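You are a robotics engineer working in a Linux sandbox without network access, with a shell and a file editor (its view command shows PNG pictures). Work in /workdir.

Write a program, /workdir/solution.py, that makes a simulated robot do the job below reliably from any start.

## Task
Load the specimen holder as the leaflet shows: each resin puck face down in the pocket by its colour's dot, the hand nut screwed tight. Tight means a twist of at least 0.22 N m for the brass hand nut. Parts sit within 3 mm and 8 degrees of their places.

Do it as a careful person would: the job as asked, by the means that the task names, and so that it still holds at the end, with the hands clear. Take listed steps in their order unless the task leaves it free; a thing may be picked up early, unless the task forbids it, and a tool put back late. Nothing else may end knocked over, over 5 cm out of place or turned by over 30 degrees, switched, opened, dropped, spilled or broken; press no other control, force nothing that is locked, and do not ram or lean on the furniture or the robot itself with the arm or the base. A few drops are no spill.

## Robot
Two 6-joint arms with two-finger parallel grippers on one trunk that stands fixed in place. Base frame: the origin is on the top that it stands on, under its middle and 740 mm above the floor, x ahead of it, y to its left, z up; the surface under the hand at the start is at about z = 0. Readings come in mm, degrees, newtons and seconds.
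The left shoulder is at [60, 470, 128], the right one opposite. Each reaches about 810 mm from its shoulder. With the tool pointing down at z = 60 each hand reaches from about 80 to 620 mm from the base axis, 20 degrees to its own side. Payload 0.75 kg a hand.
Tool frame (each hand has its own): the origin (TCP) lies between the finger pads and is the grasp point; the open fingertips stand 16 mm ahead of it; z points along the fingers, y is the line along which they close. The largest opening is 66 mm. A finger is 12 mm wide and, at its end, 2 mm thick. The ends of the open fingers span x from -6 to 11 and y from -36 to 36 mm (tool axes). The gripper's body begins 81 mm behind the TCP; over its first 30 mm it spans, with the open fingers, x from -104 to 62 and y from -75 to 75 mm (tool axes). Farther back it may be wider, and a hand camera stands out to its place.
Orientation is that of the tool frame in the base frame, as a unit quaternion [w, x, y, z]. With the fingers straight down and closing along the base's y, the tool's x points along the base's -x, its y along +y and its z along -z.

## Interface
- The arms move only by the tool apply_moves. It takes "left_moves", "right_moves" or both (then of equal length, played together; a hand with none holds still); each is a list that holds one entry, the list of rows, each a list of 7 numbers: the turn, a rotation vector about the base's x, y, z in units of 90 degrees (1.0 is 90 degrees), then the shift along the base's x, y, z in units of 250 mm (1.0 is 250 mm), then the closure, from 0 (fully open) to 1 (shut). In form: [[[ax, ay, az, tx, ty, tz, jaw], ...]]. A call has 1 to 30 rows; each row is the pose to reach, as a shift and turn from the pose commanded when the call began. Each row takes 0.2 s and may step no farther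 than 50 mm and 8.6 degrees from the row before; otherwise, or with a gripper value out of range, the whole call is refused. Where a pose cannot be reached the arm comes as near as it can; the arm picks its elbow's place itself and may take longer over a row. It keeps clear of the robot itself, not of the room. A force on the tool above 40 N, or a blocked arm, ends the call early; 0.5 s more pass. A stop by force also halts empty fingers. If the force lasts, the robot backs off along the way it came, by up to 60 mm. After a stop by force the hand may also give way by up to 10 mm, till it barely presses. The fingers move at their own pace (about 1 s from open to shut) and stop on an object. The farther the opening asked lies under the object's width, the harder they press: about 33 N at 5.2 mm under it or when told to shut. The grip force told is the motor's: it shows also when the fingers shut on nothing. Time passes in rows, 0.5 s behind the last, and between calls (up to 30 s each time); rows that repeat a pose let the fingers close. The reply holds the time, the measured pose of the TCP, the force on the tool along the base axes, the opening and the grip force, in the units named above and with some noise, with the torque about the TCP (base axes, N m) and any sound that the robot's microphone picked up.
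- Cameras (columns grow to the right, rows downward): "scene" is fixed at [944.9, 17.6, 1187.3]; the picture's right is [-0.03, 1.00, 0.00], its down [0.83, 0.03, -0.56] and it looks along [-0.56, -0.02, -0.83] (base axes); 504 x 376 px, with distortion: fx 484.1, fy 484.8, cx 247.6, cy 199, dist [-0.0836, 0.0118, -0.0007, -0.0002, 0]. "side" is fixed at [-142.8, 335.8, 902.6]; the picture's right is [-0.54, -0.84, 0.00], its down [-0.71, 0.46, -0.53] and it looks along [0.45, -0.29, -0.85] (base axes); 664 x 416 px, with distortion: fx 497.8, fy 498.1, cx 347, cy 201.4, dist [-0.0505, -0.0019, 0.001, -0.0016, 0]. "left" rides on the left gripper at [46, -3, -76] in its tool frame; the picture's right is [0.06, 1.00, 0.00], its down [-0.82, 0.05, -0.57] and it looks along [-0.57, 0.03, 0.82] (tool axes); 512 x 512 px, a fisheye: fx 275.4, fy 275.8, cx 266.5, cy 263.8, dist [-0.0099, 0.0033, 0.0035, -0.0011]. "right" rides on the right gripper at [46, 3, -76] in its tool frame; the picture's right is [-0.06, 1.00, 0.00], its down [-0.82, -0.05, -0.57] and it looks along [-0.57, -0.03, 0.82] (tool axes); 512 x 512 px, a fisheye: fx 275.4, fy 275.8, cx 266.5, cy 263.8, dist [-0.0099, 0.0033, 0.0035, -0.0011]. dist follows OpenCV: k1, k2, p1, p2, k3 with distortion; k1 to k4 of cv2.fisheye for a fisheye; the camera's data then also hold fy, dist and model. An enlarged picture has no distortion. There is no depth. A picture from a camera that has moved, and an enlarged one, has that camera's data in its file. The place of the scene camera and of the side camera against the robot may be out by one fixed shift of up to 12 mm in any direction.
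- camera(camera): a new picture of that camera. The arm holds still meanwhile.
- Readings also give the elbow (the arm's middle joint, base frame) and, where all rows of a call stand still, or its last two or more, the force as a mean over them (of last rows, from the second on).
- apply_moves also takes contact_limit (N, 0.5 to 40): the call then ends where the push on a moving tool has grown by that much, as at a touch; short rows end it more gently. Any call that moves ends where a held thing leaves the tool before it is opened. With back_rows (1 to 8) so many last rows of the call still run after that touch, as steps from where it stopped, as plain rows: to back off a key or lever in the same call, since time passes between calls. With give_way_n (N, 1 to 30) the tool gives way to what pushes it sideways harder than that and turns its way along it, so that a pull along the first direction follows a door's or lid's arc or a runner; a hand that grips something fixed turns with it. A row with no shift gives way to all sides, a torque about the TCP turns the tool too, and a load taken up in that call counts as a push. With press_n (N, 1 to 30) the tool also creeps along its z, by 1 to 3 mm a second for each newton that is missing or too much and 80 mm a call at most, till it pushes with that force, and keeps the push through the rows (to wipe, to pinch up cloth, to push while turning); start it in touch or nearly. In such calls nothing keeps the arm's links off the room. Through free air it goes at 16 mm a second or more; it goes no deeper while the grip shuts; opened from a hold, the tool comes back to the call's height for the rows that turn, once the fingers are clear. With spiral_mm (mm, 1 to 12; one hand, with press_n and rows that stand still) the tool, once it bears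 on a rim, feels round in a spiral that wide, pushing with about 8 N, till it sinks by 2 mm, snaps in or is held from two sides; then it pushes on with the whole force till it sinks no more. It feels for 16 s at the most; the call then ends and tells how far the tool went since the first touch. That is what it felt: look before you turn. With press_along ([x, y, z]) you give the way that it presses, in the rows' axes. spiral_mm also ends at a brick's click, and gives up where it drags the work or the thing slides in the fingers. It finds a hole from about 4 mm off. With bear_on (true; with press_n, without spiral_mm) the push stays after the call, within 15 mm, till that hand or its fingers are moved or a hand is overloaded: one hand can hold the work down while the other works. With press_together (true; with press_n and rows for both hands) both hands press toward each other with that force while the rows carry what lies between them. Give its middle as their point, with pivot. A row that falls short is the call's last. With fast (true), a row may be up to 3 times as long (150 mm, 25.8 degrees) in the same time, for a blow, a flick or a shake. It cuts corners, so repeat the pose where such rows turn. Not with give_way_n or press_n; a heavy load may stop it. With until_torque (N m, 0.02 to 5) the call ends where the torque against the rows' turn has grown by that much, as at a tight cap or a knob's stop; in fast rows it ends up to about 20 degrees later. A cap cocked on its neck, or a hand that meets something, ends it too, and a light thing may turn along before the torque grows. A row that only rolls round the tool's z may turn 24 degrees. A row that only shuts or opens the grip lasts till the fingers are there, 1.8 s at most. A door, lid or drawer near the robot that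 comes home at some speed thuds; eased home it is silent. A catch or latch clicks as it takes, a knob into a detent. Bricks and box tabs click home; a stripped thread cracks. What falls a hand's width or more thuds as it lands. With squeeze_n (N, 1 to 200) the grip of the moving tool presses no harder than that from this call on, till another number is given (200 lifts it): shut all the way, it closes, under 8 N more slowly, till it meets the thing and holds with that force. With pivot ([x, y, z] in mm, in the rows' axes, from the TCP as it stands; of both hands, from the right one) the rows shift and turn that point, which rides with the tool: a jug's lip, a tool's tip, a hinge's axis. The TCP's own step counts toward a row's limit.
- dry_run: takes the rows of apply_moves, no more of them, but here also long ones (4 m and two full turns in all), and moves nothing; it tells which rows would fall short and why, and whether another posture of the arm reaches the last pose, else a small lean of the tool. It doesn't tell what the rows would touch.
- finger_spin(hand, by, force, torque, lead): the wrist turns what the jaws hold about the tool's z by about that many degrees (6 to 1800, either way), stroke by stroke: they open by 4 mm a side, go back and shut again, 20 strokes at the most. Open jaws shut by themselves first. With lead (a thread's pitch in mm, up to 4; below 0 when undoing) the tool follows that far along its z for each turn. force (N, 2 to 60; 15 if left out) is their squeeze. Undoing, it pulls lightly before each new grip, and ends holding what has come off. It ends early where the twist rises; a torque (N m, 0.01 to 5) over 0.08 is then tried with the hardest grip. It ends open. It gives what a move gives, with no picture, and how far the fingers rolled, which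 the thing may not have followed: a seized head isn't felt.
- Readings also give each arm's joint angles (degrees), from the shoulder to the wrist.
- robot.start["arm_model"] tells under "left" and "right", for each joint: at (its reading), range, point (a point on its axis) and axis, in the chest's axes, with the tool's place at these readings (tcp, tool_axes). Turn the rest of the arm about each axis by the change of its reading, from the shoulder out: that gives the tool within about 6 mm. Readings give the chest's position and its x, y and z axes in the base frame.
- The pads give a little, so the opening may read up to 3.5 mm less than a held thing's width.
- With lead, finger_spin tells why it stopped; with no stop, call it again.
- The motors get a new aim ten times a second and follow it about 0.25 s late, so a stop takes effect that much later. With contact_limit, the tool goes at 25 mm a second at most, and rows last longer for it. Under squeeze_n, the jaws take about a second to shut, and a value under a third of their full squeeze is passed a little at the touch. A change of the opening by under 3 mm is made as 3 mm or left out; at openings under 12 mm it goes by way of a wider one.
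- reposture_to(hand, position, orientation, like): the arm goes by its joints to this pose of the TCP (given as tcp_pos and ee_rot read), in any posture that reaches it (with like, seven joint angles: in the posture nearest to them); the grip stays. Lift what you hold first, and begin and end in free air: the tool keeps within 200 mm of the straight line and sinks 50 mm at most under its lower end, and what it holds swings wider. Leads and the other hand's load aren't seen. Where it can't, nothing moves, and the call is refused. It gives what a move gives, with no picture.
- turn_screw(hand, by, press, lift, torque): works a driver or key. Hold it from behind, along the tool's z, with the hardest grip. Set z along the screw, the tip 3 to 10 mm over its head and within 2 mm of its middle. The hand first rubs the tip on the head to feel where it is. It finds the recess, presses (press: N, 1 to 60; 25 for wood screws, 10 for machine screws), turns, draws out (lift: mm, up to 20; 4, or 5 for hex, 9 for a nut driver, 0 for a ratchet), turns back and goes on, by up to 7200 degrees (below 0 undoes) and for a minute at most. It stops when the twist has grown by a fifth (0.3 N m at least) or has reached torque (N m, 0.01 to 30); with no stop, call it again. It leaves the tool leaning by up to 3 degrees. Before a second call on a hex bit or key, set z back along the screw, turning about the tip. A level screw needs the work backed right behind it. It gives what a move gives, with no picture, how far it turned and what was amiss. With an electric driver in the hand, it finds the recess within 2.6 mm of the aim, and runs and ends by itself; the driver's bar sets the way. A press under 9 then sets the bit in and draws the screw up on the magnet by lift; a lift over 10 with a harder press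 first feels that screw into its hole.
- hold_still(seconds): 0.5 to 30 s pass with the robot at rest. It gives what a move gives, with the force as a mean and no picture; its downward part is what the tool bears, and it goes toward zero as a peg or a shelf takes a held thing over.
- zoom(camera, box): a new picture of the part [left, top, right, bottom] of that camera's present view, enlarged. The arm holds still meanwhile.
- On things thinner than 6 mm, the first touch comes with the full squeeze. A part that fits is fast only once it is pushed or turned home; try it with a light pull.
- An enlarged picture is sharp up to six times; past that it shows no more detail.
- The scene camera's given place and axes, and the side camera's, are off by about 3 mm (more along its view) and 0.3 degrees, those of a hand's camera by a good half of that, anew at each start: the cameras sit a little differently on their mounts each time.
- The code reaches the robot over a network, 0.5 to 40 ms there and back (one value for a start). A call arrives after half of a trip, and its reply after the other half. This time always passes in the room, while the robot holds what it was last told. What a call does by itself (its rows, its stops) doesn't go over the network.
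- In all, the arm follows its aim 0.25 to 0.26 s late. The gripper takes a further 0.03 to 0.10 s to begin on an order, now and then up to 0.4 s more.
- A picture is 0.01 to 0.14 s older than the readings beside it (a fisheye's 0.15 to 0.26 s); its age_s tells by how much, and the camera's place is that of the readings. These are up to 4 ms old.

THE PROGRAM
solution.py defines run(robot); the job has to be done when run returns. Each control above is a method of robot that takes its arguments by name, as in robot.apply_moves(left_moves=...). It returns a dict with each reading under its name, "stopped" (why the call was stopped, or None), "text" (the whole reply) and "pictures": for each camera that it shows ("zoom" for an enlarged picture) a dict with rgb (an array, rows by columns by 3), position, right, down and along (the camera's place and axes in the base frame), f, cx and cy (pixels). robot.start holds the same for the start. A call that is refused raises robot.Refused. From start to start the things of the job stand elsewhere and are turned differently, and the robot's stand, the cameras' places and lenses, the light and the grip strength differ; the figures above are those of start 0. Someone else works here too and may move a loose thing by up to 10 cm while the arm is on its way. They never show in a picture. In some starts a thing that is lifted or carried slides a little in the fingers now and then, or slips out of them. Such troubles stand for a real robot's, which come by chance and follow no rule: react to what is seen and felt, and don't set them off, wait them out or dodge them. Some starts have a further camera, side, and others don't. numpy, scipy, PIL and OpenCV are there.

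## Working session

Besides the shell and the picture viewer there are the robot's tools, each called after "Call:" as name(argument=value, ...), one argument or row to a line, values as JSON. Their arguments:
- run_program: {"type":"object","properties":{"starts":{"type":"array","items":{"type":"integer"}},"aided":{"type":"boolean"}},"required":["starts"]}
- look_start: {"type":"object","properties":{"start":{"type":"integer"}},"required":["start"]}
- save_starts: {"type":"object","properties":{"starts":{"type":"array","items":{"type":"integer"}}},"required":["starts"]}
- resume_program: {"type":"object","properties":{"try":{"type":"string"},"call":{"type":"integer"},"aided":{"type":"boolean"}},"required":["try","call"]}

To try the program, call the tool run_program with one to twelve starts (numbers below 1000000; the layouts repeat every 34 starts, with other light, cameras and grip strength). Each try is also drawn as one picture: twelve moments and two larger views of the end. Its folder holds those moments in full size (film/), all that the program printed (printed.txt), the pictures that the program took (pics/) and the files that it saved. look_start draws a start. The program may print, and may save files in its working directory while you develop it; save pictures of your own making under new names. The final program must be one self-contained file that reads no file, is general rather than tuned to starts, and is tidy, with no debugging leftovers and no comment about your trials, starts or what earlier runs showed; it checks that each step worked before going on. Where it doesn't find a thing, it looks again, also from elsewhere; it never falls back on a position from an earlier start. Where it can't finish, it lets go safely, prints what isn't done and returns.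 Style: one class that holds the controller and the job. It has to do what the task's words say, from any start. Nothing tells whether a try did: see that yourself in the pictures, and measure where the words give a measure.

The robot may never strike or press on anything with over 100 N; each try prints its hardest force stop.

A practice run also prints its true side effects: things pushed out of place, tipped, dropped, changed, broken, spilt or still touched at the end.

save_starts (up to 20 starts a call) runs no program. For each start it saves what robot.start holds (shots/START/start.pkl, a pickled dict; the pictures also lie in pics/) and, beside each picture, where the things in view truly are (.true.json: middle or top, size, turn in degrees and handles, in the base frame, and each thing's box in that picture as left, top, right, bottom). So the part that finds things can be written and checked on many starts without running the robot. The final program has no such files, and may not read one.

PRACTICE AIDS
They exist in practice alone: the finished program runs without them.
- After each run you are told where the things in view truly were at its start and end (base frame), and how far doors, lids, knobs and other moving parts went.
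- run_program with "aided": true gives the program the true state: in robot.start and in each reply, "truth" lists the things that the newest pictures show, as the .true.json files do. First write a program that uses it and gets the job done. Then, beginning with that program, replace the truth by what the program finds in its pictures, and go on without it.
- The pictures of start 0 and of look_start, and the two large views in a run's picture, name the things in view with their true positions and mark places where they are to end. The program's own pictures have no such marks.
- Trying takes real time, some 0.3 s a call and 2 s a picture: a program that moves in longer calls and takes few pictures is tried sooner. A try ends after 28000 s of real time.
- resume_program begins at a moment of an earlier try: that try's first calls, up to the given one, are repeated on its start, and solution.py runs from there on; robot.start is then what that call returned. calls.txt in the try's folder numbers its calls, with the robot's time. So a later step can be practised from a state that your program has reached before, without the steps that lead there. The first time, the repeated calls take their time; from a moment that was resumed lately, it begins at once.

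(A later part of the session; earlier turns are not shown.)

View /workdir/v/end_a.png

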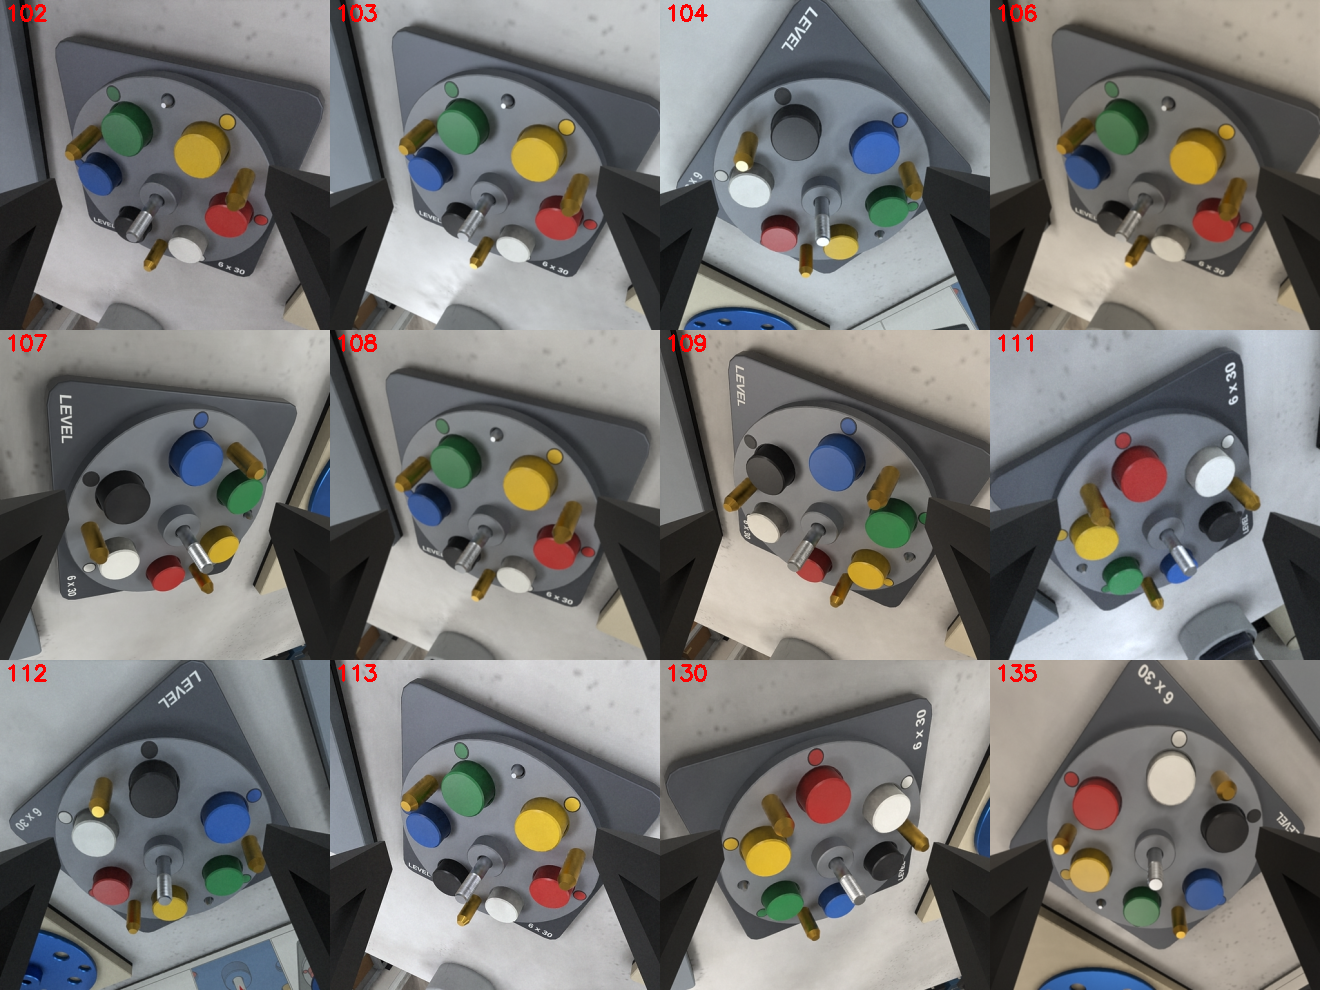

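View /workdir/v/end_b.png

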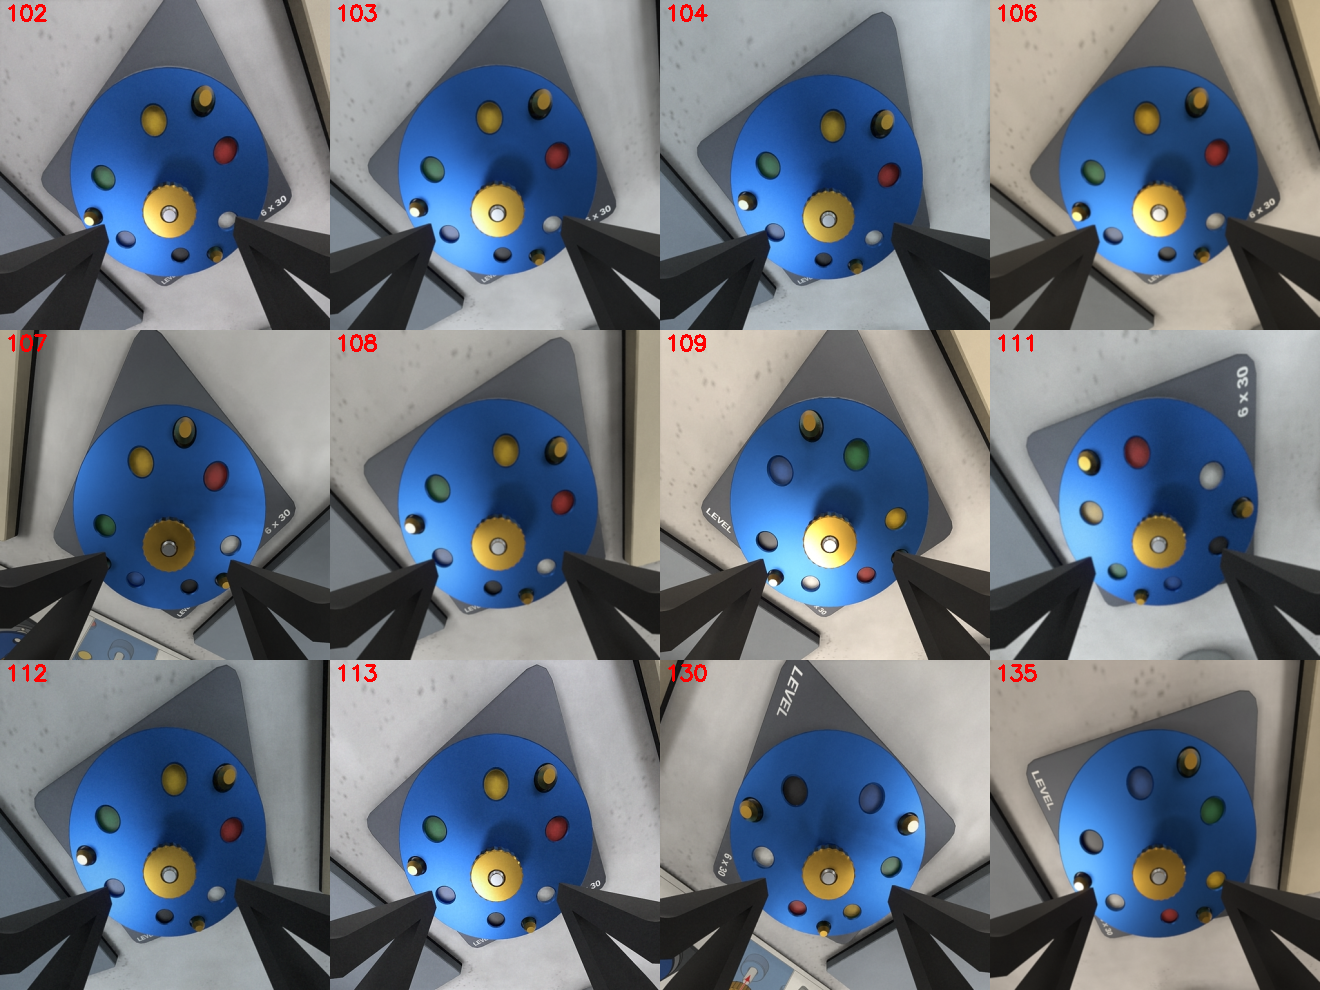

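```bash
cd /workdir; for d in runs/024_start* runs/019_start*; do grep -h " roll " $d/dbg.txt | awk -v d=$d '{for(i=1;i<=NF;i++) if($i=="Mz") m=$(i+1); v[n++]=m; if(m>mx)mx=m} END{if(n) print d, "free:",v[0],v[1],v[2],"peak:",mx}'; done
```

```text
runs/024_start69 free: 0.07 0.11 0.05 peak: 0.47
runs/024_start70 free: 0.06 0.04 0.02 peak: 0.41
runs/024_start71 free: 0.06 0.05 0.05 peak: 0.48
runs/024_start74 free: 0.03 0.06 0.06 peak: 0.45
runs/024_start76 free: 0.0 0.1 0.05 peak: 0.49
runs/024_start77 free: 0.07 0.05 0.05 peak: 0.42
runs/024_start89 free: 0.05 0.04 0.0 peak: 0.43
runs/024_start91 free: 0.06 0.08 0.09 peak: 0.42
runs/024_start92 free: 0.01 0.1 0.0 peak: 0.41
runs/024_start96 free: 0.03 0.06 0.07 peak: 0.46
runs/019_start34 free: 0.03 0.06 0.06 peak: 0.44
runs/019_start46 free: 0.03 0.06 0.06 peak: 0.42
runs/019_start47 free: 0.01 0.03 0.07 peak: 0.43
runs/019_start48 free: 0.05 0.04 0.05 peak: 0.49
runs/019_start52 free: -0.01 0.05 0.05 peak: 0.45
runs/019_start60 free: 0.07 0.04 0.03 peak: 0.45
runs/019_start61 free: 0.04 0.06 0.06 peak: 0.42
runs/019_start65 free: 0.04 0.05 0.06 peak: 0.43
runs/019_start98 free: 0.02 0.02 0.05 peak: 0.44
```

```bash
cd /workdir; for s in 103 104 130 106; do echo == $s; grep -n "reposture" runs/025_start$s/calls.txt | tr '\n' ';'; echo; done; ls runs/025_start106/pics | grep png | tr '\n' ' '; echo; ls runs/025_start104/pics | grep png | tail -40 | tr '\n' ' '; cat tools/mont.py
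```

```text
== 103
1:1 0.7 s reposture_to;2:2 1.5 s reposture_to;751:751 1062.2 s reposture_to;883:883 1305.3 s reposture_to;
== 104
1:1 0.8 s reposture_to;2:2 1.5 s reposture_to;584:584 788.0 s reposture_to;718:718 1035.8 s reposture_to;
== 130
1:1 0.8 s reposture_to;2:2 1.5 s reposture_to;670:670 881.3 s reposture_to;807:807 1135.2 s reposture_to;
== 106
1:1 0.7 s reposture_to;2:2 1.4 s reposture_to;766:766 1069.1 s reposture_to;
000_left.png 000_right.png 000_scene.png 000_side.png 006_left.png 008_left.png 011_left.png 013_left.png 016_left.png 018_left.png 021_left.png 024_left.png 028_right.png 030_right.png 033_right.png 035_right.png 038_right.png 040_right.png 043_right.png 046_right.png 050_zoom.png 052_zoom.png 055_zoom.png 076_zoom.png 080_zoom.png 109_left.png 111_zoom.png 114_zoom.png 117_zoom.png 120_zoom.png 159_zoom.png 162_zoom.png 164_zoom.png 168_zoom.png 187_zoom.png 194_zoom.png 209_zoom.png 213_zoom.png 215_zoom.png 217_zoom.png 234_zoom.png 242_zoom.png 257_zoom.png 259_zoom.png 262_zoom.png 264_zoom.png 281_zoom.png 289_zoom.png 300_zoom.png 303_zoom.png 305_zoom.png 307_zoom.png 324_zoom.png 332_zoom.png 344_zoom.png 347_zoom.png 349_zoom.png 351_zoom.png 388_left.png 390_left.png 392_left.png 394_left.png 397_left.png 399_left.png 401_left.png 403_left.png 406_right.png 408_right.png 410_right.png 413_right.png 415_right.png 417_right.png 419_right.png 421_right.png 425_zoom.png 427_zoom.png 429_zoom.png 446_zoom.png 457_zoom.png 472_zoom.png 474_zoom.png 476_zoom.png 478_zoom.png 496_zoom.png 502_zoom.png 514_zoom.png 517_zoom.png 519_zoom.png 522_zoom.png 524_zoom.png 545_zoom.png 552_zoom.png 563_zoom.png 565_zoom.png 567_zoom.png 570_zoom.png 587_zoom.png 594_zoom.png 608_zoom.png 611_zoom.png 613_zoom.png 615_zoom.png 632_zoom.png 640_zoom.png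 652_zoom.png 655_zoom.png 657_zoom.png 659_zoom.png 661_zoom.png 663_zoom.png 682_zoom.png 685_zoom.png 711_right.png 714_zoom.png 716_zoom.png 718_zoom.png 737_zoom.png 743_zoom.png 759_zoom.png 821_zoom.png 
480_zoom.png 482_zoom.png 499_zoom.png 508_zoom.png 526_zoom.png 551_zoom.png 554_zoom.png 556_zoom.png 559_zoom.png 561_zoom.png 563_zoom.png 581_zoom.png 585_zoom.png 609_right.png 611_zoom.png 613_zoom.png 616_zoom.png 636_left.png 638_left.png 640_left.png 642_left.png 644_left.png 646_left.png 649_left.png 651_left.png 655_right.png 657_right.png 659_right.png 661_right.png 663_right.png 665_right.png 667_right.png 669_right.png 673_zoom.png 675_zoom.png 677_zoom.png 693_zoom.png 701_zoom.png 716_zoom.png 772_zoom.png import sys, cv2, numpy as np
def mont(files, out, cols=3, scale=1.0, labels=None):
    ims=[cv2.imread(f) if isinstance(f,str) else f for f in files]
    ims=[cv2.resize(i,None,fx=scale,fy=scale,interpolation=cv2.INTER_CUBIC if scale>1 else cv2.INTER_AREA) for i in ims]
    h=max(i.shape[0] for i in ims); w=max(i.shape[1] for i in ims)
    rows=(len(ims)+cols-1)//cols
    M=np.zeros((rows*h,cols*w,3),np.uint8)
    for k,i in enumerate(ims):
        r,c=divmod(k,cols); M[r*h:r*h+i.shape[0],c*w:c*w+i.shape[1]]=i
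        t=labels[k] if labels else (files[k].split('/')[-1] if isinstance(files[k],str) else str(k))
        cv2.putText(M,t,(c*w+3,r*h+14),0,0.5,(0,255,255),1)
    cv2.imwrite(out,M)
if __name__=='__main__':
    mont(sys.argv[4:],sys.argv[1],int(sys.argv[2]),float(sys.argv[3]))
```

```bash
cd /workdir; for f in runs/0*/dbg.txt; do awk -v f=$f '/== work_on/{w=$(NF-1)" "$NF} / plan /{p=$0} / shut /{s=$0} /STOPPED.*left the tool/{print f, w, "|", substr($0,1,70); print "      ",p; print "      ",s}' $f; done | cut -c1-200; sed -n '570,586p' runs/025_start104/calls.txt | tr '\n' ';'; echo;  sed -n '725,752p' runs/025_start103/calls.txt | tr '\n' ';'; echo; sed -n '640,671p' runs/025_start130/calls.txt | tr '\n' ';'; echo; ls runs/025_start103/pics | grep png | tail -36 | tr '\n' ' ';echo; ls runs/025_start130/pics | grep png | tail -40 | tr '\n' ' '
```

```text
runs/017_start11/dbg.txt work_on disc | [57 t123 cpu49] STOPPED apply_moves stopped in row 7 (left hand): the 
       [41 t104 cpu49] plan left final cost 1.0 (0.3 0.1) lean 10(+10) 10(+10) open 48.0 48.0
       [56 t121 cpu49] shut 28.9 33.3
runs/017_start22/dbg.txt work_on plate | [564 t740 cpu75] STOPPED apply_moves stopped in row 7 (right hand): th
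       [547 t721 cpu74] plan right final cost 0.4 (0.1 0.0) lean 0(+0) 0(+0) open 48.0 48.0
       [562 t736 cpu75] shut 29.6 27.3
runs/017_start22/dbg.txt work_on nut | [678 t930 cpu98] STOPPED apply_moves stopped in row 7 (right hand): th
       [658 t907 cpu98] plan right rest [ 429.5 -340.    33.1] cost 4.7 (2.7 2.0) lean 50(+50) 40(-40) open 54.0 43.0
       [677 t928 cpu98] shut 35.1 26.5
runs/018_start32/dbg.txt green puck | [154 t277 cpu75] STOPPED apply_moves stopped in row 8 (right hand): th
       [137 t252 cpu74] plan right rest [ 447.3 -460.    26.6] cost 7.4 (1.3 6.1) lean 29(+24) 41(-41) open 48.0 48.0
       [153 t275 cpu75] shut 28.5 23.3
runs/018_start53/dbg.txt yellow puck | [515 t836 cpu133] STOPPED apply_moves stopped in row 8 (left hand): th
       [494 t804 cpu133] plan left rest [280.  164.2  47.9] cost 3.9 (0.6 3.1) lean 11(+1) 45(+45) open 48.0 48.0
       [514 t833 cpu133] shut 28.5 32.7
runs/018_start58/dbg.txt third pin | [500 t769 cpu103] STOPPED apply_moves stopped in row 7 (left hand): th
       [485 t749 cpu103] plan left final cost 16.2 (2.6 3.6) lean 30(-30) 60(+60) open 30.0 19.0
       [499 t767 cpu103] shut 10.7 33.1
runs/018_start58/dbg.txt second pin | [665 t1060 cpu137] STOPPED apply_moves stopped in row 8 (left hand): t
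       [647 t1035 cpu137] plan left final cost 14.2 (1.7 3.0) lean 35(-35) 55(+55) open 30.0 23.0
       [664 t1057 cpu137] shut 10.7 33.1
runs/019_start46/dbg.txt work_on plate | [699 t1004 cpu102] STOPPED apply_moves stopped in row 7 (right hand): 
       [683 t986 cpu102] plan right final cost 0.5 (0.1 0.1) lean 0(+0) 0(+0) open 48.0 48.0
       [698 t1002 cpu102] shut 29.4 33.5
runs/019_start49/dbg.txt third pin | [743 t1119 cpu102] STOPPED apply_moves stopped in row 8 (left hand): t
       [725 t1092 cpu102] plan left final cost 12.8 (2.3 2.5) lean 40(-40) 50(+50) open 30.0 23.0
       [741 t1114 cpu102] shut 10.3 32.6
runs/024_start101/dbg.txt third pin | [373 t534 cpu37] STOPPED apply_moves stopped in row 8 (left hand): the
       [354 t505 cpu37] plan left final cost 13.1 (2.5 2.6) lean 40(-40) 50(+50) open 30.0 30.0
       [372 t531 cpu37] shut 10.8 25.6
runs/024_start74/dbg.txt second pin | [677 t1016 cpu83] STOPPED apply_moves stopped in row 8 (left hand): th
       [659 t995 cpu83] plan left final cost 14.7 (4.4 1.5) lean 55(+55) 35(-35) open 30.0 23.0
       [676 t1014 cpu83] shut 10.5 27.3
runs/024_start76/dbg.txt work_on disc | [58 t122 cpu27] STOPPED apply_moves stopped in row 7 (left hand): the 
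       [41 t98 cpu27] plan left final cost 1.3 (0.6 0.1) lean 10(+10) 10(+10) open 48.0 48.0
       [56 t117 cpu27] shut 28.7 33.2
runs/024_start76/dbg.txt work_on disc | [115 t230 cpu46] STOPPED apply_moves stopped in row 8 (left hand): the
       [99 t212 cpu46] plan left final cost 1.2 (0.5 0.1) lean 10(+10) 10(+10) open 48.0 48.0
       [114 t227 cpu46] shut 28.7 32.6
runs/024_start89/dbg.txt work_on nut | [746 t1103 cpu81] STOPPED apply_moves stopped in row 8 (right hand): t
       [729 t1076 cpu81] plan right final cost 1.9 (1.5 0.1) lean 38(-38) 10(+10) open 54.0 54.0
       [745 t1100 cpu81] shut 34.4 33.2
570 775.0 s apply_moves;571 776.5 s apply_moves;572 777.3 s apply_moves;573 778.0 s apply_moves;574 778.7 s apply_moves;575 779.4 s apply_moves;576 780.2 s apply_moves;577 780.9 s apply_moves;578 781.6 s apply_moves;579 782.4 s apply_moves;580 783.1 s apply_moves;581 783.8 s apply_moves;582 785.3 s apply_moves;583 787.3 s apply_moves;584 788.0 s reposture_to;585 789.4 s apply_moves;586 791.3 s apply_moves;
725 1017.4 s camera;726 1022.2 s apply_moves;727 1022.2 s zoom;728 1026.2 s apply_moves;729 1026.2 s zoom;730 1031.1 s apply_moves;731 1031.1 s zoom;732 1037.1 s apply_moves;733 1042.6 s apply_moves;734 1042.6 s zoom;735 1044.0 s apply_moves;736 1045.5 s apply_moves;737 1046.3 s apply_moves;738 1047.0 s apply_moves;739 1047.7 s apply_moves;740 1048.4 s apply_moves;741 1049.1 s apply_moves;742 1049.8 s apply_moves;743 1050.5 s apply_moves;744 1051.2 s apply_moves;745 1052.0 s apply_moves;746 1052.7 s apply_moves;747 1053.4 s apply_moves;748 1054.9 s apply_moves;749 1057.0 s apply_moves;750 1061.5 s apply_moves;751 1062.2 s reposture_to;752 1063.5 s apply_moves;
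640 844.8 s apply_moves;641 845.6 s apply_moves;642 846.3 s apply_moves;643 847.2 s apply_moves;644 848.5 s apply_moves;645 850.7 s apply_moves;646 852.2 s apply_moves;647 856.0 s apply_moves;648 856.0 s zoom;649 860.0 s apply_moves;650 860.1 s zoom;651 864.3 s apply_moves;652 864.4 s zoom;653 865.8 s apply_moves;654 867.3 s apply_moves;655 868.0 s apply_moves;656 868.7 s apply_moves;657 869.5 s apply_moves;658 870.2 s apply_moves;659 870.9 s apply_moves;660 871.6 s apply_moves;661 872.4 s apply_moves;662 873.1 s apply_moves;663 873.8 s apply_moves;664 874.5 s apply_moves;665 875.2 s apply_moves;666 876.0 s apply_moves;667 876.7 s apply_moves;668 878.2 s apply_moves;669 880.6 s apply_moves;670 881.3 s reposture_to;671 882.6 s apply_moves;
684_zoom.png 686_zoom.png 688_zoom.png 724_zoom.png 726_zoom.png 728_zoom.png 730_zoom.png 732_zoom.png 750_zoom.png 752_zoom.png 776_right.png 778_zoom.png 780_zoom.png 782_zoom.png 786_zoom.png 808_left.png 810_left.png 812_left.png 814_left.png 816_left.png 818_left.png 820_left.png 825_right.png 827_right.png 829_right.png 831_right.png 833_right.png 835_right.png 837_right.png 840_zoom.png 842_zoom.png 844_zoom.png 861_zoom.png 868_zoom.png 882_zoom.png 941_zoom.png 
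577_zoom.png 595_zoom.png 597_zoom.png 599_zoom.png 603_zoom.png 605_zoom.png 607_zoom.png 629_zoom.png 632_zoom.png 655_right.png 657_zoom.png 659_zoom.png 661_zoom.png 663_zoom.png 697_zoom.png 699_zoom.png 701_zoom.png 725_left.png 727_left.png 729_left.png 731_left.png 733_left.png 735_left.png 737_left.png 740_left.png 744_right.png 746_right.png 748_right.png 750_right.png 752_right.png 754_right.png 756_right.png 758_right.png 761_zoom.png 764_zoom.png 766_zoom.png 782_zoom.png 786_zoom.png 804_zoom.png 864_zoom.png 
```

```bash
cd /workdir/runs/025_start103/pics; python3 /workdir/tools/mont.py /workdir/v/m.png 4 0.62 778_zoom.png 780_zoom.png 782_zoom.png 786_zoom.png 840_zoom.png 842_zoom.png 844_zoom.png 861_zoom.png
```

```text
(no output)
```

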